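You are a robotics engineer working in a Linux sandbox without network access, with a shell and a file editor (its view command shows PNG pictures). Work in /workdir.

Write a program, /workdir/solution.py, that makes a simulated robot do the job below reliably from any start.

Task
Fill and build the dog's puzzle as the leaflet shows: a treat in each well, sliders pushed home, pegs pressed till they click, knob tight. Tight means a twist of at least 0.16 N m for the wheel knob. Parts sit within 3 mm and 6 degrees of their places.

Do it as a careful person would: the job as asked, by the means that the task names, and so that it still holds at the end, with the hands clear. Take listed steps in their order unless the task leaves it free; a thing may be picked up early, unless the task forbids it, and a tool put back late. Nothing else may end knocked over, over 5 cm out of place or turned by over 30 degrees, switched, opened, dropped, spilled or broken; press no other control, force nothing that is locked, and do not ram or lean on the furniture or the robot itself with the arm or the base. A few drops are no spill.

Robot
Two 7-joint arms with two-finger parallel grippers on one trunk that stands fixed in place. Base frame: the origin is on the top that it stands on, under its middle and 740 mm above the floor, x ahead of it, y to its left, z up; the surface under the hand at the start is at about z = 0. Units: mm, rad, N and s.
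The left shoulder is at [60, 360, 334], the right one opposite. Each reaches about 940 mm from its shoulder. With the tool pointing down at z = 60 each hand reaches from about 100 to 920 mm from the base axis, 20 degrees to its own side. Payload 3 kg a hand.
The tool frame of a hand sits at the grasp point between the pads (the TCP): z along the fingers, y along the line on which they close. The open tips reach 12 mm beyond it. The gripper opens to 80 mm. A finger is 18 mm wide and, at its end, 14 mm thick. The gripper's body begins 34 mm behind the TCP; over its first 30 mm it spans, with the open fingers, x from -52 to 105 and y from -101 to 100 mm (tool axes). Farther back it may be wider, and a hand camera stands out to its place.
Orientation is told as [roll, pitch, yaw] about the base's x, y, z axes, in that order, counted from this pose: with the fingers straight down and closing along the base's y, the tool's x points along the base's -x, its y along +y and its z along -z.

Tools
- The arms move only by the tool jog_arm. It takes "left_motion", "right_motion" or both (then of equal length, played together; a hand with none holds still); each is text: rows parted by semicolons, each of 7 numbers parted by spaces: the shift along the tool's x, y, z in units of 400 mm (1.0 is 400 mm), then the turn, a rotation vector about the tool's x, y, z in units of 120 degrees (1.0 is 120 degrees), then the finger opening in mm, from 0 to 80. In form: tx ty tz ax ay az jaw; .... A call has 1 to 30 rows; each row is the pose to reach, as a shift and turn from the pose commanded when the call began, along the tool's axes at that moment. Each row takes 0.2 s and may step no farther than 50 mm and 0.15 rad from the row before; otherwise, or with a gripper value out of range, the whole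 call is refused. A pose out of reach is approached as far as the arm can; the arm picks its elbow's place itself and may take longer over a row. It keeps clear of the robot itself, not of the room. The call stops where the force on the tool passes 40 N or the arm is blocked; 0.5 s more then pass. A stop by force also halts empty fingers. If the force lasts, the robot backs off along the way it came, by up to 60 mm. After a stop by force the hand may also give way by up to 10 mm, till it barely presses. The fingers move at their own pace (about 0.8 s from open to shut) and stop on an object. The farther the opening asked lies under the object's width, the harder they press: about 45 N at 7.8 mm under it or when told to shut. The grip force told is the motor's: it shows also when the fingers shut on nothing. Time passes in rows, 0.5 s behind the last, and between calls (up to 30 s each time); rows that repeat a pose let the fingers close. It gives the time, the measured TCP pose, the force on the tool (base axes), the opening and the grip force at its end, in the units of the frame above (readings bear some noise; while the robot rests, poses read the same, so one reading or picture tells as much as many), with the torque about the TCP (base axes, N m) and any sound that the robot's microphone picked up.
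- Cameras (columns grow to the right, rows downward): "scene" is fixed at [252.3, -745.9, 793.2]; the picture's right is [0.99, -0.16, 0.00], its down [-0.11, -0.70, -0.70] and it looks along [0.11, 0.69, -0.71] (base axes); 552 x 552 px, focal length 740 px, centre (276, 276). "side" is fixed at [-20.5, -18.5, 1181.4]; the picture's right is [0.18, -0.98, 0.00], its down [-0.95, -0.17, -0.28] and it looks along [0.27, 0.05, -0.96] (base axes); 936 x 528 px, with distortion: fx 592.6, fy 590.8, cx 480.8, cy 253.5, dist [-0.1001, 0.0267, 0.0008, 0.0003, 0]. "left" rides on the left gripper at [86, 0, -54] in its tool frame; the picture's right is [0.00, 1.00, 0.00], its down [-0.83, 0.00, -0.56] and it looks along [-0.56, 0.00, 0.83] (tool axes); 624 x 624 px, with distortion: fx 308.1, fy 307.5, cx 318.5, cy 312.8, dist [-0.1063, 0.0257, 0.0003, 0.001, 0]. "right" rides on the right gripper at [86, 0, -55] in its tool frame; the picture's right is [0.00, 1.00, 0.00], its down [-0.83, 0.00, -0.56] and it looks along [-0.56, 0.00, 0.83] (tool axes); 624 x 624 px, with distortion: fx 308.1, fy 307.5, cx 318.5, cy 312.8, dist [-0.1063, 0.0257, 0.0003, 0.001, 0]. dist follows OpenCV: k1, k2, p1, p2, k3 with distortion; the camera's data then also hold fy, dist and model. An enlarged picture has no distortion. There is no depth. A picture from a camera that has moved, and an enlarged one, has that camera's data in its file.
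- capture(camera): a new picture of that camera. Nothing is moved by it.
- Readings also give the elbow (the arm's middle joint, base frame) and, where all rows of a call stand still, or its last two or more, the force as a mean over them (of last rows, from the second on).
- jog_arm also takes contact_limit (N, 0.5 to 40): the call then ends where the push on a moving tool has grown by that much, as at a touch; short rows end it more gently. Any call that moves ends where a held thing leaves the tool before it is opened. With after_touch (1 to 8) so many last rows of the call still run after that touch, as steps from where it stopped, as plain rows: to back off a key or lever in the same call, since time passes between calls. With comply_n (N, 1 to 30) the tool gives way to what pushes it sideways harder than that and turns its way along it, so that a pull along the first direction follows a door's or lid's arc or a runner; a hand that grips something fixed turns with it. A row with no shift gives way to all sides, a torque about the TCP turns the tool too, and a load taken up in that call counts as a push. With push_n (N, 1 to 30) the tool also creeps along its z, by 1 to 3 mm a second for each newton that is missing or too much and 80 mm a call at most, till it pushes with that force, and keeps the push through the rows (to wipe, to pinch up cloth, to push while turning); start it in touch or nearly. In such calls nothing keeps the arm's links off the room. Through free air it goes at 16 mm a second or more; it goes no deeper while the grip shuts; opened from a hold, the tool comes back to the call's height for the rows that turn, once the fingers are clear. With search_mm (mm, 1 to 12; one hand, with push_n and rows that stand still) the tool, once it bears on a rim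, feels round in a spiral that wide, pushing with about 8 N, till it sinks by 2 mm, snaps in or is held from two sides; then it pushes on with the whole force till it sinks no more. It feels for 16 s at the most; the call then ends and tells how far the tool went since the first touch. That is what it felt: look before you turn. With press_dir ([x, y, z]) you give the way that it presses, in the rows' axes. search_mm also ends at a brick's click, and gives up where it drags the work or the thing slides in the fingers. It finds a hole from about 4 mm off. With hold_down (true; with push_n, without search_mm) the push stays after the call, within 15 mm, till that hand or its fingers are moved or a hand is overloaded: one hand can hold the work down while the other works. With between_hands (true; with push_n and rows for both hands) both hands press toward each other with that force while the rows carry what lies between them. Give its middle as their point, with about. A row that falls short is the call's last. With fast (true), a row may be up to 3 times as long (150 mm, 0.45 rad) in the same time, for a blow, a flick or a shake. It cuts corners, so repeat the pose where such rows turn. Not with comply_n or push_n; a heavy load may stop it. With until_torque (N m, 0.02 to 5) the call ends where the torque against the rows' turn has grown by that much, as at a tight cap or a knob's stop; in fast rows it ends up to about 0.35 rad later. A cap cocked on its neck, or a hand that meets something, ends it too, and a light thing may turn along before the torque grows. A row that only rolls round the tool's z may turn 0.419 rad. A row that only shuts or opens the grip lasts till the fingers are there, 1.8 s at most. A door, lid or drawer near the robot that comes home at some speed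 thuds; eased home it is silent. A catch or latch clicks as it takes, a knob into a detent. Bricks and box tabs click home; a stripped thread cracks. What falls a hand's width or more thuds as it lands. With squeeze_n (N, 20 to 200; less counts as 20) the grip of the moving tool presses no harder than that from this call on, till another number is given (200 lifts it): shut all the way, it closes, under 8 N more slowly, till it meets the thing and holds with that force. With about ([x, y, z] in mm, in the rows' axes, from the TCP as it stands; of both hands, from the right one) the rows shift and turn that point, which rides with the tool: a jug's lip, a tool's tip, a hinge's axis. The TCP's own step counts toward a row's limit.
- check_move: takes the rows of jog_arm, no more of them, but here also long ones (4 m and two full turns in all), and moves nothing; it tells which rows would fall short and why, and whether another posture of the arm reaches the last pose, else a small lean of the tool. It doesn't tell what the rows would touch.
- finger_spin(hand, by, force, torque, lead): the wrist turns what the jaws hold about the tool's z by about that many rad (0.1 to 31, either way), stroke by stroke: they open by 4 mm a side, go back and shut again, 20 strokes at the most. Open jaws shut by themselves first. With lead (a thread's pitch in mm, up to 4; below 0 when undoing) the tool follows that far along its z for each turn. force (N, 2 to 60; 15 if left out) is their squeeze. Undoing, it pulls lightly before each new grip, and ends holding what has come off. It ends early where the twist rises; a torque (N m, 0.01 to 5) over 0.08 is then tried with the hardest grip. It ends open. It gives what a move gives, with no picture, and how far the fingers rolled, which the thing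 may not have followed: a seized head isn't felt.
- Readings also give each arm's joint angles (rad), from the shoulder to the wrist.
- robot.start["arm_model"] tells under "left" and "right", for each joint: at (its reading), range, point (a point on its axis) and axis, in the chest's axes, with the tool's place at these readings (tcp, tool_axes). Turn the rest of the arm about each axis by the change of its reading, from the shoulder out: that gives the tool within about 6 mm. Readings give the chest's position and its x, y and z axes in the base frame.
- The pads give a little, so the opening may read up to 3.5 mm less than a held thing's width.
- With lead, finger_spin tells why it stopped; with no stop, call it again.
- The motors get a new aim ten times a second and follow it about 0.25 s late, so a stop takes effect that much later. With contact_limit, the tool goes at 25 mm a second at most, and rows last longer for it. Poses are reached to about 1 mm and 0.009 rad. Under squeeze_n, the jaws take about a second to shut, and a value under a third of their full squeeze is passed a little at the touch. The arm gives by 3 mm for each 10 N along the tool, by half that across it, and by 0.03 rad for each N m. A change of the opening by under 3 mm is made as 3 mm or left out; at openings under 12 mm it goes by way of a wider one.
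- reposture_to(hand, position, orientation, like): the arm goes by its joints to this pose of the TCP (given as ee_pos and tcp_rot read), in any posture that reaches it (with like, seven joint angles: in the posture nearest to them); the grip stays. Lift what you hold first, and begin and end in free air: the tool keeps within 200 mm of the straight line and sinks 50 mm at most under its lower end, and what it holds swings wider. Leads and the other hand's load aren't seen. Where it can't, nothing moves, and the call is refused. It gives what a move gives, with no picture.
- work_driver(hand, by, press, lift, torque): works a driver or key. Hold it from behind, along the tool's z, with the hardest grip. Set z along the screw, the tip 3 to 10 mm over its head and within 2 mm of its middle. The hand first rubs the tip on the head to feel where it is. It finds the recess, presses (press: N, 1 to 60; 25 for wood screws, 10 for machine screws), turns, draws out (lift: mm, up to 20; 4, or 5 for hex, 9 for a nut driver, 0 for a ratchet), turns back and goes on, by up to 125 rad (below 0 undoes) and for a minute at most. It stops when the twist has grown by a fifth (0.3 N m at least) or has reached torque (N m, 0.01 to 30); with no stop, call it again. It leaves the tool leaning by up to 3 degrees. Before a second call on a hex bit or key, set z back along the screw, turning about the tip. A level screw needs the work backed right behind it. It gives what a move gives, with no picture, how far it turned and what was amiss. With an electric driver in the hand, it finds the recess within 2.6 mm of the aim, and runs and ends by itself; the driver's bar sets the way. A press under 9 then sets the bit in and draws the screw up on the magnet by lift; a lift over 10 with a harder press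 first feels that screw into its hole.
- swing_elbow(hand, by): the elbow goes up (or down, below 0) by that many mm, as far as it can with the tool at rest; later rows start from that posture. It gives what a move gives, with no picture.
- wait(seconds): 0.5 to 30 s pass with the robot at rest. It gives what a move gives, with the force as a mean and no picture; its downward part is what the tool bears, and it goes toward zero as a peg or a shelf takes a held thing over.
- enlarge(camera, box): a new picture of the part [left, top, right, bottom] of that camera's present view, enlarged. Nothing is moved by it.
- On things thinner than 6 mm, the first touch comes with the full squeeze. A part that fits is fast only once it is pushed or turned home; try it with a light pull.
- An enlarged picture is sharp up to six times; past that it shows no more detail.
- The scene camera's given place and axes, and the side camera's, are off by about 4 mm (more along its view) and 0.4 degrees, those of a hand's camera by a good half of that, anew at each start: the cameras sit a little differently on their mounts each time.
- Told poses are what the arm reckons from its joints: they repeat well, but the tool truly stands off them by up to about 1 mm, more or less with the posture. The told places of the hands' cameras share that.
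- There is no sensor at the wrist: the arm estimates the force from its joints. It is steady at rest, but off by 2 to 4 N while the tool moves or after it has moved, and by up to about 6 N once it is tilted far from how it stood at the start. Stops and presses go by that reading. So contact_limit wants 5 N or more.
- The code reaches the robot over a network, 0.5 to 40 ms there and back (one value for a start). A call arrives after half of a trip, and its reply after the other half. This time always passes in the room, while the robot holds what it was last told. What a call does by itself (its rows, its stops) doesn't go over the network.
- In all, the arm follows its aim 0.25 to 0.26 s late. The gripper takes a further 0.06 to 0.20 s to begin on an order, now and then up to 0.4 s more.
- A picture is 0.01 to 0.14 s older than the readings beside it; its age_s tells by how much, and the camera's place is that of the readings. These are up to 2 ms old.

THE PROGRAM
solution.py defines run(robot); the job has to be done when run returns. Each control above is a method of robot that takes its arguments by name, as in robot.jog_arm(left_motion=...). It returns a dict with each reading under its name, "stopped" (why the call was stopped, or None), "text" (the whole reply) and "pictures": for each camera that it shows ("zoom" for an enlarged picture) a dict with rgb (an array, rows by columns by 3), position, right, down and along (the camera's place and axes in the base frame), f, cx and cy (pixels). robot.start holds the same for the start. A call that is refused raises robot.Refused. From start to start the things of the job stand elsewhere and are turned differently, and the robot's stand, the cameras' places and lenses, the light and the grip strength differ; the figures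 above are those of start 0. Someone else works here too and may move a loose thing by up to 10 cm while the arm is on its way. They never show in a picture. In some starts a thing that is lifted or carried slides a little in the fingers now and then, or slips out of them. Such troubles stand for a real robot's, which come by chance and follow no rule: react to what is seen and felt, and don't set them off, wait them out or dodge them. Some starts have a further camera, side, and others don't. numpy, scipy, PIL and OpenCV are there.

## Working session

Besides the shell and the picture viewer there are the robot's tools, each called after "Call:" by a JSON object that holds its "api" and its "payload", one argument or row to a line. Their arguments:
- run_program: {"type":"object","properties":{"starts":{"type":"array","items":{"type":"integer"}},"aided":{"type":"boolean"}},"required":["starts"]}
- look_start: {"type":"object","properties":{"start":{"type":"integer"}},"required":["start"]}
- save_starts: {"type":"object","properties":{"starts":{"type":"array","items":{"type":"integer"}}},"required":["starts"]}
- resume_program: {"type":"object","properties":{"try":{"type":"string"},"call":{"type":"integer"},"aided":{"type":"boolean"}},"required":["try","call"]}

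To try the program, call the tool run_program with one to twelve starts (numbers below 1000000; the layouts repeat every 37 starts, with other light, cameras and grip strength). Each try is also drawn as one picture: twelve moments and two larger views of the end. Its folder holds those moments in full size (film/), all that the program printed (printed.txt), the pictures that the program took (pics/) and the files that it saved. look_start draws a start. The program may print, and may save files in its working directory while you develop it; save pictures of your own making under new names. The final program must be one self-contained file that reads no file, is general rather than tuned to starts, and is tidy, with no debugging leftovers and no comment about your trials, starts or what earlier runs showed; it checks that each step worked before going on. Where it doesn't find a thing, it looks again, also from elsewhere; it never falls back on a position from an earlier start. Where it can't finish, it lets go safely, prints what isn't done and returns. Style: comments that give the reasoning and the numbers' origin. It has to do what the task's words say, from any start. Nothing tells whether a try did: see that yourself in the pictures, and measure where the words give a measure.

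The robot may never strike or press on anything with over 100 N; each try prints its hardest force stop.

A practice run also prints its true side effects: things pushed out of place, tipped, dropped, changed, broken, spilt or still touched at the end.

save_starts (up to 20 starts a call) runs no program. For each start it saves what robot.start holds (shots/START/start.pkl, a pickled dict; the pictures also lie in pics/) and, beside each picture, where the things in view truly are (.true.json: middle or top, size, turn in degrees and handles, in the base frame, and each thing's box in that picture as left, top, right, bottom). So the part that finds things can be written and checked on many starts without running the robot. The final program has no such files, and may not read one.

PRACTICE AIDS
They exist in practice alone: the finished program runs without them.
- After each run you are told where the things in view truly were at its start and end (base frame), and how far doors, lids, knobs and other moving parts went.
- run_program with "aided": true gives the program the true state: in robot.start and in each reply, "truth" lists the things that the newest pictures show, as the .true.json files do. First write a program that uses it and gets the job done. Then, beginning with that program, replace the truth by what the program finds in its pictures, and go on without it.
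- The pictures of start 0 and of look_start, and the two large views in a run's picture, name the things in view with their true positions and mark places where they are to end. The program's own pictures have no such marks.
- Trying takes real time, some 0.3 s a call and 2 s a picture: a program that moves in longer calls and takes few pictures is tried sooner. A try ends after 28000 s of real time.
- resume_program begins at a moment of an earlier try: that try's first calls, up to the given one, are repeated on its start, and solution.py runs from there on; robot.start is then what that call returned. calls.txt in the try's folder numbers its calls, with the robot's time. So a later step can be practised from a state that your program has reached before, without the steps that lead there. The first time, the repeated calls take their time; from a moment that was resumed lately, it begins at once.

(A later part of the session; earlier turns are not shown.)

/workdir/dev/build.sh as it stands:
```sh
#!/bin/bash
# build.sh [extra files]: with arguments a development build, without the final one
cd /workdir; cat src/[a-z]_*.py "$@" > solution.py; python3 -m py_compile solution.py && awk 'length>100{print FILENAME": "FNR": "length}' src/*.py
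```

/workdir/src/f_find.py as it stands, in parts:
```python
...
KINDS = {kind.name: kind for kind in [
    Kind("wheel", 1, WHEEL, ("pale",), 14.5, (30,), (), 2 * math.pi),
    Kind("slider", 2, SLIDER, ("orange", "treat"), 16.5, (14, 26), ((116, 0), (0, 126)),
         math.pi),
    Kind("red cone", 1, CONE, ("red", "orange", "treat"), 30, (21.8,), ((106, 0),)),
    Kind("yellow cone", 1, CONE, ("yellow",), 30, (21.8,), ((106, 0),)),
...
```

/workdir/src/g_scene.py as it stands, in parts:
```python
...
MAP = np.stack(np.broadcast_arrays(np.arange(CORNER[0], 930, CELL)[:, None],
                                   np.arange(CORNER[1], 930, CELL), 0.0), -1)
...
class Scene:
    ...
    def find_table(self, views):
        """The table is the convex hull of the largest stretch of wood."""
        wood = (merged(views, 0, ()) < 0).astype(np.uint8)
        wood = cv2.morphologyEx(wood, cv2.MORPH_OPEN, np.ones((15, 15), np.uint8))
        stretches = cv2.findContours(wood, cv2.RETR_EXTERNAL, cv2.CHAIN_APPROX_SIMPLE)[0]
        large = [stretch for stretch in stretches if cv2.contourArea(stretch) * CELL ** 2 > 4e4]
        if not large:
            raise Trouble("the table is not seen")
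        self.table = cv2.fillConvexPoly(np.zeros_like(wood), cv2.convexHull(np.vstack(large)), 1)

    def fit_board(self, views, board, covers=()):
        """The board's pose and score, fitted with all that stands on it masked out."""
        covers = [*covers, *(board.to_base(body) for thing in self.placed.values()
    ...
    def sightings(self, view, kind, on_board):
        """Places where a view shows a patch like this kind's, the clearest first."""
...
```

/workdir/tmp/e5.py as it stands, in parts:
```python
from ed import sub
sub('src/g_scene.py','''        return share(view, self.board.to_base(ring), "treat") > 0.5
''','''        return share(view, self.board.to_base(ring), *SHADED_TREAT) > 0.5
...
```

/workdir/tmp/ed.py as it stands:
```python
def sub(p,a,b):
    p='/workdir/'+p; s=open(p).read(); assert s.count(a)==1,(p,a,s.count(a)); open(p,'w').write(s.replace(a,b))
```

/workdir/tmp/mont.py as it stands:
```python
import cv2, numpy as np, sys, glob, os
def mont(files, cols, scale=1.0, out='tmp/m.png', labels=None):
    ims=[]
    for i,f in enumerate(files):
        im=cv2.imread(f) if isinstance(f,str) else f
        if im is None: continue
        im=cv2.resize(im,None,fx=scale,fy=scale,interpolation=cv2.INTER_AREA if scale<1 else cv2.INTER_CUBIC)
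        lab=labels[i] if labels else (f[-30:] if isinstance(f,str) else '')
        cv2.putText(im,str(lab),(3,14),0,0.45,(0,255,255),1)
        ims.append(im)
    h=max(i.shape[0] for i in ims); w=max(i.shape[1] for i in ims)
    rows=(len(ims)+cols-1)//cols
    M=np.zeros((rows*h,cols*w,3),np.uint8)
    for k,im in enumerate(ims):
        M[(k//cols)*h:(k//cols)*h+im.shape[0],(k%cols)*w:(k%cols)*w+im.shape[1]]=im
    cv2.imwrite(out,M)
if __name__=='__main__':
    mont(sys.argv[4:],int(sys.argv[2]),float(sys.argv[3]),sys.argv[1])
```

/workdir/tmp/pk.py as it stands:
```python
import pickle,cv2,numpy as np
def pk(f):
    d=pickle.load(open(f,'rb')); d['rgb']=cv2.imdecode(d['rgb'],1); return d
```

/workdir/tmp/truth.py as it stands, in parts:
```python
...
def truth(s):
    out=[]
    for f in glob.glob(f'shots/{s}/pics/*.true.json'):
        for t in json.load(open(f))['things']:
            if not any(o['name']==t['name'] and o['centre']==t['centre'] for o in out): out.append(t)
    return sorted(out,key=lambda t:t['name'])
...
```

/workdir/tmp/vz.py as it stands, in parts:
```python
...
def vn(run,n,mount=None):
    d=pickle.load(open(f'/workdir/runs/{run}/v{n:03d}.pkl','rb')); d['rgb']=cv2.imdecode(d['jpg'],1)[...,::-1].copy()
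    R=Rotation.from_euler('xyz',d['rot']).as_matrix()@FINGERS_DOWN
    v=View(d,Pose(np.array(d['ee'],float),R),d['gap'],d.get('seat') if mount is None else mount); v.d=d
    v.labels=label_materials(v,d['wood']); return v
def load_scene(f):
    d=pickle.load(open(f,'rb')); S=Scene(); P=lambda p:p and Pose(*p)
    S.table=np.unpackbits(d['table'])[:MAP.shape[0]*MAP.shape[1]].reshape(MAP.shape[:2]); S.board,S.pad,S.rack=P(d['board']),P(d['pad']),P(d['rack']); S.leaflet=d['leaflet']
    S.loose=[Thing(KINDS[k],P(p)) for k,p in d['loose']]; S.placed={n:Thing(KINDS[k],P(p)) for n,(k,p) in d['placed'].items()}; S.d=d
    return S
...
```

Call:
{"api": "run_program", "payload": {
  "starts": [381,382,393,405],
  "aided": true
}}

```text
start 381: the program ran to its end; ended at 695 s after 533 calls; force stops 0; side effects: none; picture: runs/034_start381/film.png
truly, at the start (base frame, mm): puzzle board middle [315.0, -123.0, 37.0], turned 3.0 degrees; round dog treat middle [404.0, 251.0, 8.0], turned 121.0 degrees; round dog treat middle [575.0, 118.0, 8.0], turned 7.0 degrees; round dog treat middle [140.0, 57.0, 8.0], turned 105.0 degrees; round dog treat middle [146.0, 220.0, 8.0], turned 129.0 degrees; round dog treat middle [477.0, 221.0, 12.0], turned 30.0 degrees; round dog treat middle [206.0, 238.0, 8.0], turned 78.0 degrees; round dog treat middle [307.0, 96.0, 16.0], turned 73.0 degrees; round dog treat middle [446.0, 22.0, 8.0], turned -25.0 degrees; window wheel middle [469.0, 122.0, 11.0], turned -98.0 degrees; wheel collar middle [458.0, 216.0, 5.0], turned -110.0 degrees; puzzle slider middle [206.0, -414.0, 14.0], turned 138.0 degrees; puzzle slider middle [233.0, -324.0, 14.0], turned -68.0 degrees; red cone middle [494.0, -532.0, 21.0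], turned 40.0 degrees; yellow cone middle [210.0, -502.0, 21.0], turned -68.0 degrees; blue cone middle [310.0, -496.0, 21.0], turned 107.0 degrees
truly, at the end (base frame, mm): puzzle board middle [312.0, -124.0, 37.0], turned 3.0 degrees; round dog treat middle [338.0, -98.0, 16.0], turned 107.0 degrees; round dog treat middle [283.0, -101.0, 16.0], turned -84.0 degrees; round dog treat middle [427.0, -55.0, 16.0], turned 46.0 degrees; round dog treat middle [368.0, -185.0, 16.0], turned 130.0 degrees; round dog treat middle [261.0, -191.0, 16.0], turned -4.0 degrees; round dog treat middle [315.0, -188.0, 16.0], turned 92.0 degrees; round dog treat middle [191.0, -68.0, 16.0], turned 41.0 degrees; round dog treat middle [308.0, -52.0, 16.0], turned -22.0 degrees; window wheel middle [310.0, -84.0, 42.0], turned 4.0 degrees; wheel collar middle [309.0, -84.0, 58.0], turned -139.0 degrees; puzzle slider middle [426.0, -55.0, 45.0], turned 3.0 degrees; puzzle slider middle [190.0, -68.0, 45.0], turned 3.0 degrees; red cone middle [261.0, -191.0, 45.0], turned 100.0 degrees; yellow cone middle [315.0, -188.0, 45.0], turned -7.0 degrees; blue cone middle [369.0, -185.0, 45.0], turned 166.0 degrees
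treat 3: the fingers stopped at 0 mm, not on the treat
The puzzle is filled and built.
 t 694.5

start 382: the program ran to its end; ended at 719 s after 584 calls; force stops 0; side effects: none; picture: runs/034_start382/film.png
truly, at the start (base frame, mm): puzzle board middle [362.0, -134.0, 37.0], turned 1.0 degrees; round dog treat middle [190.0, 191.0, 8.0], turned -71.0 degrees; round dog treat middle [175.0, 302.0, 8.0], turned 35.0 degrees; round dog treat middle [507.0, 233.0, 8.0], turned 95.0 degrees; round dog treat middle [461.0, 207.0, 8.0], turned 52.0 degrees; round dog treat middle [334.0, 24.0, 8.0], turned -19.0 degrees; round dog treat middle [75.0, -4.0, 8.0], turned -90.0 degrees; round dog treat middle [134.0, -38.0, 8.0], turned 33.0 degrees; round dog treat middle [122.0, 250.0, 8.0], turned 5.0 degrees; window wheel middle [499.0, 72.0, 11.0], turned -75.0 degrees; wheel collar middle [468.0, 290.0, 5.0], turned 116.0 degrees; puzzle slider middle [619.0, -410.0, 14.0], turned 113.0 degrees; puzzle slider middle [546.0, -292.0, 14.0], turned -58.0 degrees; red cone middle [300.0, -463.0, 21.0], turned -5.0 degrees; yellow cone middle [167.0, -543.0, 21.0], turned -30.0 degrees; blue cone middle [416.0, -460.0, 21.0], turned 51.0 degrees
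truly, at the end (base frame, mm): puzzle board middle [359.0, -128.0, 37.0], turned 1.0 degrees; round dog treat middle [477.0, -64.0, 16.0], turned -147.0 degrees; round dog treat middle [332.0, -101.0, 16.0], turned 110.0 degrees; round dog treat middle [386.0, -104.0, 16.0], turned 10.0 degrees; round dog treat middle [358.0, -58.0, 16.0], turned -19.0 degrees; window wheel middle [358.0, -89.0, 42.0], turned 2.0 degrees; wheel collar middle [358.0, -89.0, 58.0], turned 71.0 degrees; puzzle slider middle [476.0, -63.0, 45.0], turned -179.0 degrees; puzzle slider middle [240.0, -70.0, 45.0], turned 2.0 degrees; red cone middle [307.0, -194.0, 45.0], turned 55.0 degrees; yellow cone middle [361.0, -193.0, 45.0], turned 29.0 degrees; blue cone middle [415.0, -191.0, 45.0], turned 95.0 degrees; wheel knob middle [358.0, -88.0, 72.0], turned -158.0 degrees; stop peg middle [478.0, -133.0, 36.0], turned -33.0 degrees; stop peg middle [242.0, -140.0, 35.0], turned 7.0 degrees
treat 4: the fingers stopped at 0 mm, not on the treat
The puzzle is filled and built.
 t 718.6

start 393: the program ran to its end; ended at 1096 s after 1057 calls; force stops 1, the hardest at 40 N; side effects: none; picture: runs/034_start393/film.png
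truly, at the start (base frame, mm): puzzle board middle [338.0, -80.0, 37.0], turned -90.0 degrees; round dog treat middle [97.0, 253.0, 8.0], turned -160.0 degrees; round dog treat middle [48.0, 228.0, 8.0], turned -2.0 degrees; round dog treat middle [480.0, 32.0, 8.0], turned 154.0 degrees; round dog treat middle [180.0, -1.0, 8.0], turned 58.0 degrees; round dog treat middle [246.0, 420.0, 8.0], turned -5.0 degrees; round dog treat middle [241.0, 314.0, 16.0], turned -14.0 degrees; round dog treat middle [327.0, 273.0, 16.0], turned -139.0 degrees; round dog treat middle [400.0, 213.0, 8.0], turned -144.0 degrees; window wheel middle [485.0, 344.0, 11.0], turned 139.0 degrees; wheel collar middle [181.0, 130.0, 5.0], turned 154.0 degrees; puzzle slider middle [496.0, -129.0, 14.0], turned 2.0 degrees; puzzle slider middle [216.0, -301.0, 14.0], turned 111.0 degrees; red cone middle [491.0, -335.0, 21.0], turned -62.0 degrees; yellow cone middle [146.0, -519.0, 21.0], turned 76.0 degrees; blue cone middle [270.0, -391.0, 21.0], turned -79.0 degrees
truly, at the end (base frame, mm): puzzle board middle [338.0, -81.0, 37.0], turned -90.0 degrees; round dog treat middle [274.0, -80.0, 16.0], turned 126.0 degrees; round dog treat middle [275.0, -134.0, 16.0], turned -91.0 degrees; round dog treat middle [363.0, -108.0, 16.0], turned -162.0 degrees; round dog treat middle [401.0, 37.0, 16.0], turned 27.0 degrees; round dog treat middle [399.0, -199.0, 16.0], turned -35.0 degrees; round dog treat middle [274.0, -27.0, 16.0], turned 86.0 degrees; round dog treat middle [409.0, -82.0, 16.0], turned 176.0 degrees; round dog treat middle [361.0, -54.0, 16.0], turned 140.0 degrees; window wheel middle [378.0, -81.0, 42.0], turned -90.0 degrees; wheel collar middle [378.0, -81.0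, 58.0], turned 109.0 degrees; puzzle slider middle [400.0, 38.0, 45.0], turned 90.0 degrees; puzzle slider middle [400.0, -199.0, 45.0], turned -90.0 degrees; red cone middle [274.0, -27.0, 45.0], turned -3.0 degrees; yellow cone middle [274.0, -80.0, 45.0], turned -102.0 degrees; blue cone middle [273.0, -135.0, 45.0], turned -35.0 degrees
treat 1: the treat is no longer where it was seen
treat 6: the left hand can't come down there
treat 8: no treat is to be seen
treat 8: no treat is to be seen
treat 8: no treat is to be seen
treat 8: no treat is to be seen
treat 8: no treat is to be seen
treat 8: no treat is to be seen
wheel: the wheel slipped out of the fingers
The puzzle is filled and built.
 t 1096.2

start 405: the program ran to its end; ended at 693 s after 538 calls; force stops 0; side effects: none; picture: runs/034_start405/film.png
truly, at the start (base frame, mm): puzzle board middle [370.0, 167.0, 37.0], turned -85.0 degrees; round dog treat middle [184.0, 442.0, 8.0], turned -33.0 degrees; round dog treat middle [234.0, 634.0, 8.0], turned 161.0 degrees; round dog treat middle [291.0, 677.0, 8.0], turned 102.0 degrees; round dog treat middle [425.0, 513.0, 8.0], turned -30.0 degrees; round dog treat middle [479.0, 574.0, 11.0], turned -116.0 degrees; round dog treat middle [377.0, 631.0, 8.0], turned -35.0 degrees; round dog treat middle [141.0, 501.0, 8.0], turned -33.0 degrees; round dog treat middle [640.0, 613.0, 8.0], turned 95.0 degrees; window wheel middle [570.0, 476.0, 11.0], turned -93.0 degrees; wheel collar middle [497.0, 563.0, 5.0], turned 134.0 degrees; puzzle slider middle [185.0, 128.0, 14.0], turned -11.0 degrees; puzzle slider middle [366.0, -42.0, 14.0], turned -5.0 degrees; red cone middle [84.0, -39.0, 21.0], turned -20.0 degrees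; yellow cone middle [566.0, 17.0, 21.0], turned 136.0 degrees; blue cone middle [186.0, -121.0, 21.0], turned -131.0 degrees
truly, at the end (base frame, mm): puzzle board middle [371.0, 167.0, 37.0], turned -85.0 degrees; round dog treat middle [306.0, 161.0, 16.0], turned -152.0 degrees; round dog treat middle [443.0, 56.0, 16.0], turned 73.0 degrees; round dog treat middle [441.0, 174.0, 16.0], turned -60.0 degrees; round dog treat middle [312.0, 108.0, 16.0], turned 49.0 degrees; round dog treat middle [392.0, 196.0, 16.0], turned -110.0 degrees; round dog treat middle [398.0, 143.0, 16.0], turned -11.0 degrees; window wheel middle [410.0, 171.0, 42.0], turned -85.0 degrees; wheel collar middle [410.0, 171.0, 58.0], turned 88.0 degrees; puzzle slider middle [422.0, 291.0, 45.0], turned -85.0 degrees; puzzle slider middle [443.0, 55.0, 45.0], turned 95.0 degrees; red cone middle [302.0, 215.0, 45.0], turned -4.0 degrees; yellow cone middle [306.0, 162.0, 45.0], turned 167.0 degrees; blue cone middle [312.0, 108.0, 45.0], turned -99.0 degrees; wheel knob middle [410.0, 171.0, 72.0], turned -41.0 degrees; stop peg middle [352.0, 284.0, 35.0], turned 70.0 degrees
first peg: the fingers stopped at 0 mm, not on the peg
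The puzzle is filled and built.
 t 693.4
```

```bash
cd /workdir; cat tmp/k12.py
```

```text
from vz import *
import re
SPOT=Shape([(9,14.9),(9,15)],[circle(0,0,15,5)])
class Spot:
    def edges(s,eye): return circle(0,0,0,5)
def offs(run,show=False):
    txt=open(f'/workdir/runs/{run}/log.txt').read().split('\n'); ims=[]
    for i,l in enumerate(txt):
        m=re.search(r'inspect v(\d+) treat (\d) -> \[.*\[\(\[(.*?)\]',l)
        if not m: continue
        b=[x for x in txt[:i] if '   board' in x][-1]; mb=re.search(r'\] \[(.*?), (.*?)\] (\S+) score',b)
        B=Pose(np.array([float(mb[1]),float(mb[2]),0]),turn_z(math.radians(float(mb[3]))))
        v=vn(run,int(m[1])); w=np.array([*WELLS[int(m[2])-1],23.5])
        p,sc=fit([v],Spot(),Pose(B.to_base(w),np.eye(3)),shifts(2*X_AXIS,2*Y_AXIS),(5,2))
        ap=[x for x in txt[:i] if ' approach' in x]
        j=[k for k in range(i) if '  lower' in txt[k]][-1]
        ap=[x for x in txt[:j] if ' approach' in x][-1]; ma=re.search(r'approach (\w+) \[.*, (.*?)\] yaw (\S+) lean (\S+)',ap)
        lo=re.search(r'err \[(.*?)\]',txt[j])[1]
        off=p.middle-B.to_base(w); yaw=math.radians(float(ma[3])); loc=turn_z(-yaw)@off; e=turn_z(-yaw)@np.array(eval(lo))
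        tr=np.array(eval(m[3]))-w
        ld=[x for x in txt[:j] if '   load' in x][-1]; ml=re.search(r'load v\d+ (\[.*?\]) change (\[.*?\]) (\[.*?\])',ld)
        print(run[4:],m[2],ma[1],'z',ma[2],'lean',ma[4],'| off(yaw frame)',loc[:2].round(1),'|%.1f|'%np.hypot(*off[:2]),'sc %.2f'%sc,'lower err',e[:2].round(1),'board fr',(B.axes.T@off)[:2].round(1),'truth',tr[:2].round(1),ml[1],ml[2])
for r in sys.argv[1:]: offs(r)
```

```bash
cd /workdir; for r in 034_start381 034_start382 034_start405; do grep -B7 -A7 "fingers stopped at" runs/$r/log.txt | grep -v " check " | sed 's/  */ /g; s/, /,/g; s/\.0\b//g' | cut -c1-210; echo; done; grep -E "snap|force" runs/034_start382/log.txt runs/034_start393/log.txt | sed 's/  */ /g; s/, /,/g' | cut -c1-300
```

```text
[ 65.9] inspect v35 treat 2 -> [-26.8,24.5,16] yaw 0 tilt 0 dir 0 [([-27.7,24.4,16],-86.7,0)]
[ 65.9] ==== treat 3 attempt 0 call 65
[ 65.9] plan treat [307.7,97.3,16.2] yaw 0 tilt 0 dir 0 -> (np.float64(2.63),'left',None) 0.3s
[ 69.1] approach left [307.3,95.8,27.6] yaw -105 lean 15 hover 87.62 cost 0.44 ok q [0.3,0.1,0.5,2.7,-0.5,0.6,-0.5]
[ 69.1] locate v37 treat [307.7,97.3,16.2] -> [310.4,107.2,16.2] yaw 0 tilt 0 dir 0 0.85 0.93 [([313,119,16],71,0)] 0.2s
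[ 69.1] plan treat [310.4,107.2,16.2] yaw 0 tilt 0 dir 0 -> (np.float64(2.49),'left',None) 0.3s
[ 72.2] lower left err [-0.4,-0.4,-0.6] F [-1.3,-0.4,-1.9]
treat 3: the fingers stopped at 0 mm,not on the treat
[ 77.4] ==== treat 3 attempt 1 call 74
[ 77.4] search treat False
[ 77.4] locate v39 treat [327.1,173.9,16.2] -> [327.2,174.6,16.2] yaw 0 tilt 0 dir 0 0.83 0.94 [([327,175,16],73,0)] 0.2s
[ 77.4] plan treat [405.3,252.6,7.5] yaw 0 tilt 0 dir 0 -> (np.float64(2.66),'left',None) 0.2s
[ 81.2] approach left [406.8,252.2,21.2] yaw -15 lean 15 hover 81.21 cost 0.73 ok q [-0,0.1,0.3,2.7,-0.1,0.6,0.1]
[ 81.2] locate v41 treat [405.3,252.6,7.5] -> [403.7,251.5,7.5] yaw 0 tilt 0 dir 0 0.9 0.96 [([404,251,8],121,0)] 0.2s
[ 81.2] plan treat [403.7,251.5,7.5] yaw 0 tilt 0 dir 0 -> (np.float64(2.43),'left',None) 0.3s

[ 79.6] inspect v41 treat 3 -> [26.8,24.5,16] yaw 0 tilt 0 dir 0 [([27,24.8,16],7.5,0)]
[ 79.6] ==== treat 4 attempt 0 call 81
[ 79.6] plan treat [134.7,-37.5,7.5] yaw 0 tilt 0 dir 0 -> (np.float64(3.56),'left',None) 1.1s
[ 84.7] approach left [134.7,-37.5,17] yaw 180 lean -0 hover 77 cost 0.67 ok q [0.6,0.2,0.7,2.7,-0.5,0.3,-1.4]
[ 84.7] locate v43 treat [134.7,-37.5,7.5] -> [134.5,-38.5,7.5] yaw 0 tilt 0 dir 0 0.91 0.98 [([134,-38,8],33,0)] 0.2s
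[ 84.7] plan treat [134.5,-38.5,7.5] yaw 0 tilt 0 dir 0 -> (np.float64(3.18),'left',None) 0.2s
[ 87.6] lower left err [0.2,0.5,-0.3] F [0.2,-2,-0.3]
treat 4: the fingers stopped at 0 mm,not on the treat
[ 92.7] ==== treat 4 attempt 1 call 90
[ 92.7] search treat False
[ 92.7] locate v45 treat [189,3,7.5] -> [188.6,3.7,7.5] yaw 0 tilt 0 dir 0 0.91 0.98 [([188,4,8],37,0)] 0.2s
[ 92.7] plan treat [188.6,3.7,7.5] yaw 0 tilt 0 dir 0 -> (np.float64(3.45),'left',None) 0.4s
[ 95.4] approach left [188.6,3.7,17] yaw -165 lean -0 hover 77 cost 0.56 ok q [0.4,0.2,0.7,2.8,-0.4,0.3,-1.3]
[ 95.4] locate v47 treat [188.6,3.7,7.5] -> [188.7,3.6,7.5] yaw 0 tilt 0 dir 0 0.93 0.97 [([188,4,8],37,0)] 0.2s
[ 95.4] plan treat [188.7,3.6,7.5] yaw 0 tilt 0 dir 0 -> (np.float64(3.31),'left',None) 0.4s

[ 476.4] inspect v103 second slider -> [117.1,61.5,44.2] yaw 0.6 tilt 0 dir 0 0.67 [117.1,61.5,44.2] yaw 0.6 tilt 0 dir 0 [([117.1,62.5,45],179.9,0)]
[ 476.4] ==== first peg attempt 0 call 274
[ 476.4] plan peg [282.5,-53,9] yaw -174.6 tilt 90 dir 95 -> (np.float64(4.52),'right',([372,-132,0.5],1.5707963267948966,-1.0471975511965979)) 4.0s
[ 482.1] approach right [281.6,-43.1,15] yaw 95 lean -0 hover 75 cost 0.24 ok q [0.5,0.2,0.4,2.7,-0.2,0.3,-0.5]
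[ 482.1] locate v106 peg [282.5,-53,9] -> [282.2,-54.4,9] yaw -174.4 tilt 90 dir 96 0.84 0.92 [] 0.2s
[ 482.1] plan peg [282.2,-54.4,9] yaw -174.4 tilt 90 dir 96 -> (np.float64(4.4),'right',([372,-132,0.5],1.5707963267948966,-1.047197551196598)) 2.9s
[ 488.1] lower right err [0.3,-0.1,0.4] F [-0.5,-0.4,-0.7]
first peg: the fingers stopped at 0 mm,not on the peg
[ 492.7] ==== first peg attempt 1 call 283
[ 492.7] search peg False
[ 494.3] board [108] [370,168] -84.74 score 0.89 moved [-0.2,0.9] [([370,167,37],-85,0)]
[ 497.9] locate v111 peg [339,-48,16] -> [345.2,-51.5,9] yaw -136.2 tilt 90 dir 134 0.82 0.91 [] 0.1s
[ 497.9] plan peg [569,182.8,9] yaw 154 tilt 90 dir 64 -> (np.float64(8.84),'right',([546,198,0.5],1.5707963267948966,1.5707963267948963)) 0.6s
[ 502] approach right [570.8,186.6,20.2] yaw 64 lean -28 hover 80.15 cost 2.82 ok q [0.5,0.9,0.3,1.7,-0.2,0.2,-0.2]
[ 502] locate v113 peg [569,182.8,9] -> [568.1,181.5,9] yaw 154.2 tilt 90 dir 64 0.84 0.98 [] 0.1s

runs/034_start382/log.txt:[ 267.1] call finger_spin left {'by': 3.141592653589793,'force': 15,'torque': 0.25,'lead': 1.25} fingers rolled: 3.142 | strokes: 2 at [357.9,-87.2,80.8] F [-0.3,-1.9,-1.5] q3 0.72
runs/034_start382/log.txt:[ 305.3] call finger_spin left {'by': 7.5,'force': 15,'torque': 0.25,'lead': 1.25} fingers rolled: 7.505 | strokes: 4 at [357.6,-90.2,82.4] F [0.5,-3.1,-0.8] q3 0.87
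runs/034_start382/log.txt:[ 336.2] call finger_spin left {'by': 7.5,'force': 15,'torque': 0.25,'lead': 1.25} fingers rolled: 7.505 | strokes: 3 at [358.1,-89.2,80.9] F [-0.3,0.0,0.9] q3 1.0
runs/034_start382/log.txt:[ 376.1] call finger_spin left {'by': 7.5,'force': 15,'torque': 0.25,'lead': 1.25} fingers rolled: 7.505 | strokes: 4 at [357.9,-89.6,79.1] F [0.0,0.0,0.2] q3 0.72
runs/034_start382/log.txt:[ 407.0] call finger_spin left {'by': 7.5,'force': 15,'torque': 0.25,'lead': 1.25} fingers rolled: 7.505 | strokes: 4 at [357.8,-88.6,77.6] F [-0.9,-0.5,0.4] q3 0.89
runs/034_start382/log.txt:[ 442.4] call finger_spin left {'by': 7.5,'force': 15,'torque': 0.25,'lead': 1.25} fingers rolled: 4.346 | strokes: 4 | stopped: the twist at the wrist rose to the torque asked for at [358.2,-88.6,76.8] F [0.2,-2.9,0.8] q3 0.44
runs/034_start382/log.txt:[ 456.2] call jog_arm left {'contact_limit': 8.0} stopped in row 3 (left hand): the force on the tool changed by as much as was asked; the commanded pose now lies on the row's line,as far along as the tool got at [239.5,-176.5,61.3] F [-1.5,-0.5,0.5] q3 -0.06
runs/034_start382/log.txt:[ 555.2] call jog_arm right {'contact_limit': 8.0} stopped in row 4 (right hand): the force on the tool changed by as much as was asked; the commanded pose now lies on the row's line,as far along as the tool got at [247.9,-141.3,59.2] F [-0.5,1.1,3.6] q3 1.02
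runs/034_start382/log.txt:[ 574.0] call jog_arm left {} heard: snap at [241.9,-139.9,63.3] F [-3.8,3.7,21.7] q3 0.52
runs/034_start382/log.txt:[ 649.4] call jog_arm right {} heard: snap at [478.8,-134.1,64.5] F [-2.5,-2.1,8.5] q3 0.14
runs/034_start393/log.txt:[ 679.5] call finger_spin right {'by': 3.141592653589793,'force': 15,'torque': 0.25,'lead': 1.25} fingers rolled: 3.142 | strokes: 3 at [378.1,-80.0,86.4] F [-2.5,1.1,0.2] q3 0.26
runs/034_start393/log.txt:[ 718.1] call finger_spin right {'by': 7.5,'force': 15,'torque': 0.25,'lead': 1.25} fingers rolled: 7.505 | strokes: 4 at [377.8,-80.4,81.6] F [-2.2,-1.3,-0.6] q3 0.11
runs/034_start393/log.txt:[ 758.0] call finger_spin right {'by': 7.5,'force': 15,'torque': 0.25,'lead': 1.25} fingers rolled: 7.505 | strokes: 4 at [377.9,-80.4,79.8] F [-1.2,1.9,1.1] q3 0.43
runs/034_start393/log.txt:[ 790.2] call finger_spin right {'by': 7.5,'force': 15,'torque': 0.25,'lead': 1.25} fingers rolled: 7.505 | strokes: 4 at [377.9,-80.4,78.2] F [-0.9,0.5,1.3] q3 -0.25
runs/034_start393/log.txt:[ 821.6] call finger_spin right {'by': 7.5,'force': 15,'torque': 0.25,'lead': 1.25} fingers rolled: 7.505 | strokes: 4 at [377.6,-80.7,77.4] F [-1.3,-0.5,0.2] q3 -0.36
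runs/034_start393/log.txt:[ 858.3] call finger_spin right {'by': 7.5,'force': 15,'torque': 0.25,'lead': 1.25} fingers rolled: 4.381 | strokes: 4 | stopped: the twist at the wrist rose to the torque asked for at [378.1,-80.2,76.6] F [0.0,-1.7,-0.7] q3 -0.2
runs/034_start393/log.txt:[ 906.4] call jog_arm left {'contact_limit': 8.0} stopped in row 3 (left hand): the force on the tool changed by as much as was asked; the commanded pose now lies on the row's line,as far along as the tool got at [291.6,-199.3,60.3] F [2.1,-0.3,1.1] q3 0.2
runs/034_start393/log.txt:[ 957.0] call jog_arm left {} heard: snap | stopped in row 2 (left hand): the force on the tool passed its limit at 40 N (the readings are from after the stop); the commanded pose is now the measured one at [331.2,37.2,63.4] F [1.1,0.1,0.1] q3 0.5
runs/034_start393/log.txt:[ 995.2] call jog_arm right {'contact_limit': 8.0} stopped in row 4 (right hand): the force on the tool changed by as much as was asked; the commanded pose now lies on the row's line,as far along as the tool got at [331.1,-205.0,57.4] F [-2.2,-0.6,1.9] q3 -0.19
runs/034_start393/log.txt:[1018.2] call jog_arm left {} heard: snap at [329.5,-201.4,63.2] F [1.5,-3.4,20.2] q3 0.62
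runs/034_start393/log.txt:[1036.4] call jog_arm right {'contact_limit': 8.0} stopped in row 3 (right hand): the force on the tool changed by as much as was asked; the commanded pose now lies on the row's line,as far along as the tool got at [274.5,-26.8,60.8] F [-2.0,0.3,0.6] q3 0.22
runs/034_start393/log.txt:[1055.0] call jog_arm right {'contact_limit': 8.0} stopped in row 3 (right hand): the force on the tool changed by as much as was asked; the commanded pose now lies on the row's line,as far along as the tool got at [272.2,-77.1,63.4] F [-2.6,-0.6,2.3] q3 0.38
```

```bash
cd /workdir/tmp; cat > k23.py <<'EOF'
from vz import *
ims=[];labs=[]
for run,f in (('034_start393','scene_treat_1.pkl'),('034_start381','scene_treat_1.pkl'),('034_start405','scene_treat_1.pkl'),('034_start382','scene_treat_1.pkl')):
    S=load_scene(f'/workdir/runs/{run}/{f}')
    print(run,[int(MAP[np.flatnonzero(S.table[:,int((y+930)/3)])[0],0,0]) if S.table[:,int((y+930)/3)].any() else None for y in range(-800,801,100)])
S=load_scene(f'/workdir/runs/034_start393/scene_treat_1.pkl')
V=[vn('034_start393',k) for k in (1,2,3)]
for v in V: ims.append(cv2.resize(v.rgb[...,::-1],(400,400)))
mont(ims,3,1.0,'m.png')
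import json
xs=[]
for s in range(37):
    T=truth(s) if False else None
EOF
python k23.py; cat truth.py | head -20
```

```text
034_start393 [None, 54, 54, 54, 54, 54, 54, 54, 54, 54, 54, 57, 60, 63, 429, None, None]
034_start381 [129, 93, 69, 60, 57, 54, 54, 54, 54, 57, 57, 60, 63, 69, None, None, None]
034_start405 [None, None, None, 60, 54, 51, 48, 48, 48, 51, 51, 51, 54, 57, 60, 60, 63]
034_start382 [48, 48, 48, 48, 51, 51, 51, 51, 51, 54, 54, 57, 66, 84, None, None, None]
import json,glob,pickle
def truth(s):
    out=[]
    for f in glob.glob(f'shots/{s}/pics/*.true.json'):
        for t in json.load(open(f))['things']:
            if not any(o['name']==t['name'] and o['centre']==t['centre'] for o in out): out.append(t)
    return sorted(out,key=lambda t:t['name'])
if __name__=='__main__':
    import collections
    names=collections.Counter()
    for s in range(37):
        T=truth(s)
        st=pickle.load(open(f'shots/{s}/start.pkl','rb'))
        b=[t for t in T if t['name']=='puzzle board'][0]
        for t in T: names[(t['name'],tuple(t['size']))]+=1
        odd=[(t['name'][-6:],t['centre'],t['tilt']) for t in T if (t['tilt']>2 or t['foot_top_z'][0]>1)]
        print(s,b['centre'][:2],b['yaw'],len(T),st['left_ee_pos'],st['right_ee_pos'],odd)
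    for k,v in names.items(): print(k,v)
```

View /workdir/tmp/m.png

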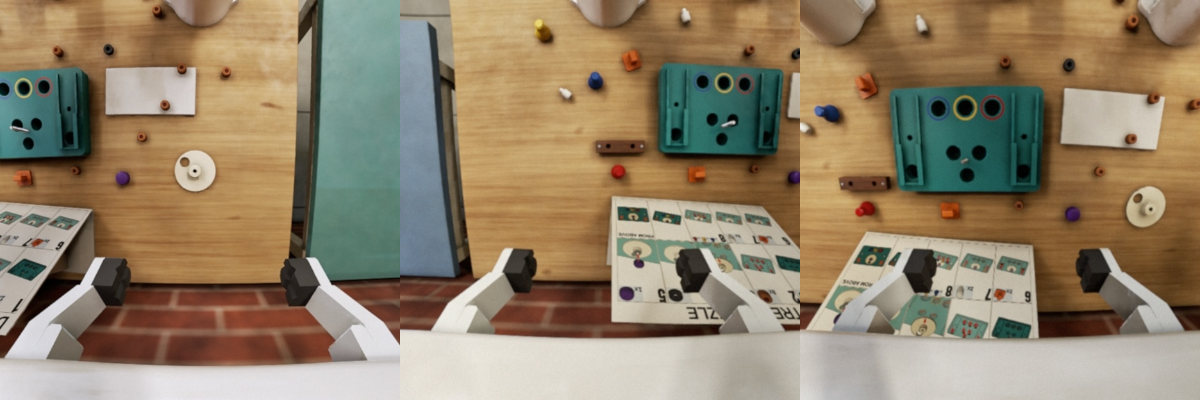

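```bash
cd /workdir/tmp; cat > e44.py <<'EOF'
from ed import sub
sub('src/g_scene.py','''        self.table = cv2.fillConvexPoly(np.zeros_like(wood), cv2.convexHull(np.vstack(large)), 1)
''','''        self.table = cv2.fillConvexPoly(np.zeros_like(wood), cv2.convexHull(np.vstack(large)), 1)
        near = np.searchsorted(MAP[:, 0, 0], 150)  # it goes on under the robot, out of the views
        self.table[:near] |= self.table[near]
''')
EOF
python e44.py; cat > k24.py <<'EOF'
from vz import *
# false sightings that the wider table map lets in
import collections
for run in ('034_start393','034_start381','034_start405','034_start382','028_start1','028_start2','028_start7','028_start8'):
    S=load_scene(f'/workdir/runs/{run}/scene_treat_1.pkl'); old=S.table.copy(); new=old.copy(); k=np.searchsorted(MAP[:,0,0],150); new[:k]|=new[k]
    out=[]
    for n in range(1,60):
        v=vn(run,n)
        if v.d.get('f',0)>400: continue
        for kind in KINDS.values():
            S.table=new; a=S.sightings(v,kind,False); 
            out+=[(n,kind.name,p[:2].round().astype(int).tolist()) for p in a if p[0]<70]
    print(run,out)
EOF
python k24.py | cut -c1-900
```

```text
034_start393 [(2, 'peg', [66, -723]), (20, 'peg', [69, -720]), (20, 'peg', [69, -750]), (23, 'peg', [69, -726]), (26, 'treat', [51, 225]), (29, 'treat', [45, 228]), (29, 'peg', [-90, 54]), (29, 'peg', [-90, 243]), (29, 'peg', [-90, -81]), (29, 'peg', [-90, -243]), (29, 'peg', [-90, 69]), (29, 'peg', [-90, 84]), (29, 'peg', [-90, 99]), (29, 'peg', [-90, 114]), (29, 'peg', [-90, 129]), (29, 'peg', [-90, 144]), (29, 'peg', [-90, 159]), (29, 'peg', [-90, 174]), (29, 'peg', [-87, 231]), (29, 'peg', [-90, 189]), (29, 'peg', [-90, 204]), (29, 'peg', [-90, -108]), (29, 'peg', [-90, 219]), (29, 'peg', [-87, -96]), (29,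 'peg', [-81, -234]), (29, 'peg', [-78, -213]), (29, 'peg', [-87, -120]), (29, 'peg', [-84, -135]), (30, 'peg', [-90, 477]), (30, 'peg', [-90, 492]), (30, 'peg', [-90, 546]), (30, 'peg', [-90, 561]), (30, 'peg', [-90, 522]), (30, 'peg', [-90, 507]), (30, 'peg', [-87, 534]), (30, 'pe
034_start381 [(38, 'peg', [-27, 57])]
034_start405 [(25, 'peg', [51, 843])]
034_start382 [(44, 'wheel', [-78, -201]), (44, 'wheel', [-72, 132]), (44, 'peg', [-36, -66]), (44, 'peg', [-90, -66]), (44, 'peg', [-66, -66]), (44, 'peg', [-51, -66]), (44, 'peg', [-36, -147]), (44, 'peg', [-78, -69]), (44, 'peg', [-36, 84]), (44, 'peg', [-33, -231]), (44, 'peg', [-33, 222]), (44, 'peg', [-90, -243]), (44, 'peg', [-63, 225]), (44, 'peg', [-30, 162]), (44, 'peg', [-78, 93]), (44, 'peg', [-30, -219]), (44, 'peg', [-33, -192]), (44, 'peg', [-33, -159]), (44, 'peg', [-39, 96]), (44, 'peg', [-33, 114]), (58, 'wheel', [-75, -207]), (58, 'peg', [-42, -51]), (58, 'peg', [-69, -243]), (58, 'peg', [-33, -243]), (58, 'peg', [-33, -60]), (58, 'peg', [-30, -231]), (58, 'peg', [-72, -231]), (58, 'peg', [-72, -150]), (58, 'peg', [-66, -123]), (58, 'peg', [-75, -210]), (58, 'peg', [-75, -183]), (58, 'peg', [-30, -87])]
028_start1 [(45, 'peg', [66, -27])]
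028_start2 [(24, 'peg', [69, -777])]
028_start7 []
028_start8 []
```

```bash
cd /workdir/tmp; cat > e45.py <<'EOF'
from ed import sub
sub('src/g_scene.py','''        near = np.searchsorted(MAP[:, 0, 0], 150)  # it goes on under the robot, out of the views
        self.table[:near] |= self.table[near]
''','''        robot, seen = np.searchsorted(MAP[:, 0, 0], (0, 150))  # the views end short of the robot
        self.table[robot:seen] |= self.table[seen]
''')
EOF
python e45.py; cd ..; dev/build.sh dev/wrap.py
```

```text
(no output)
```

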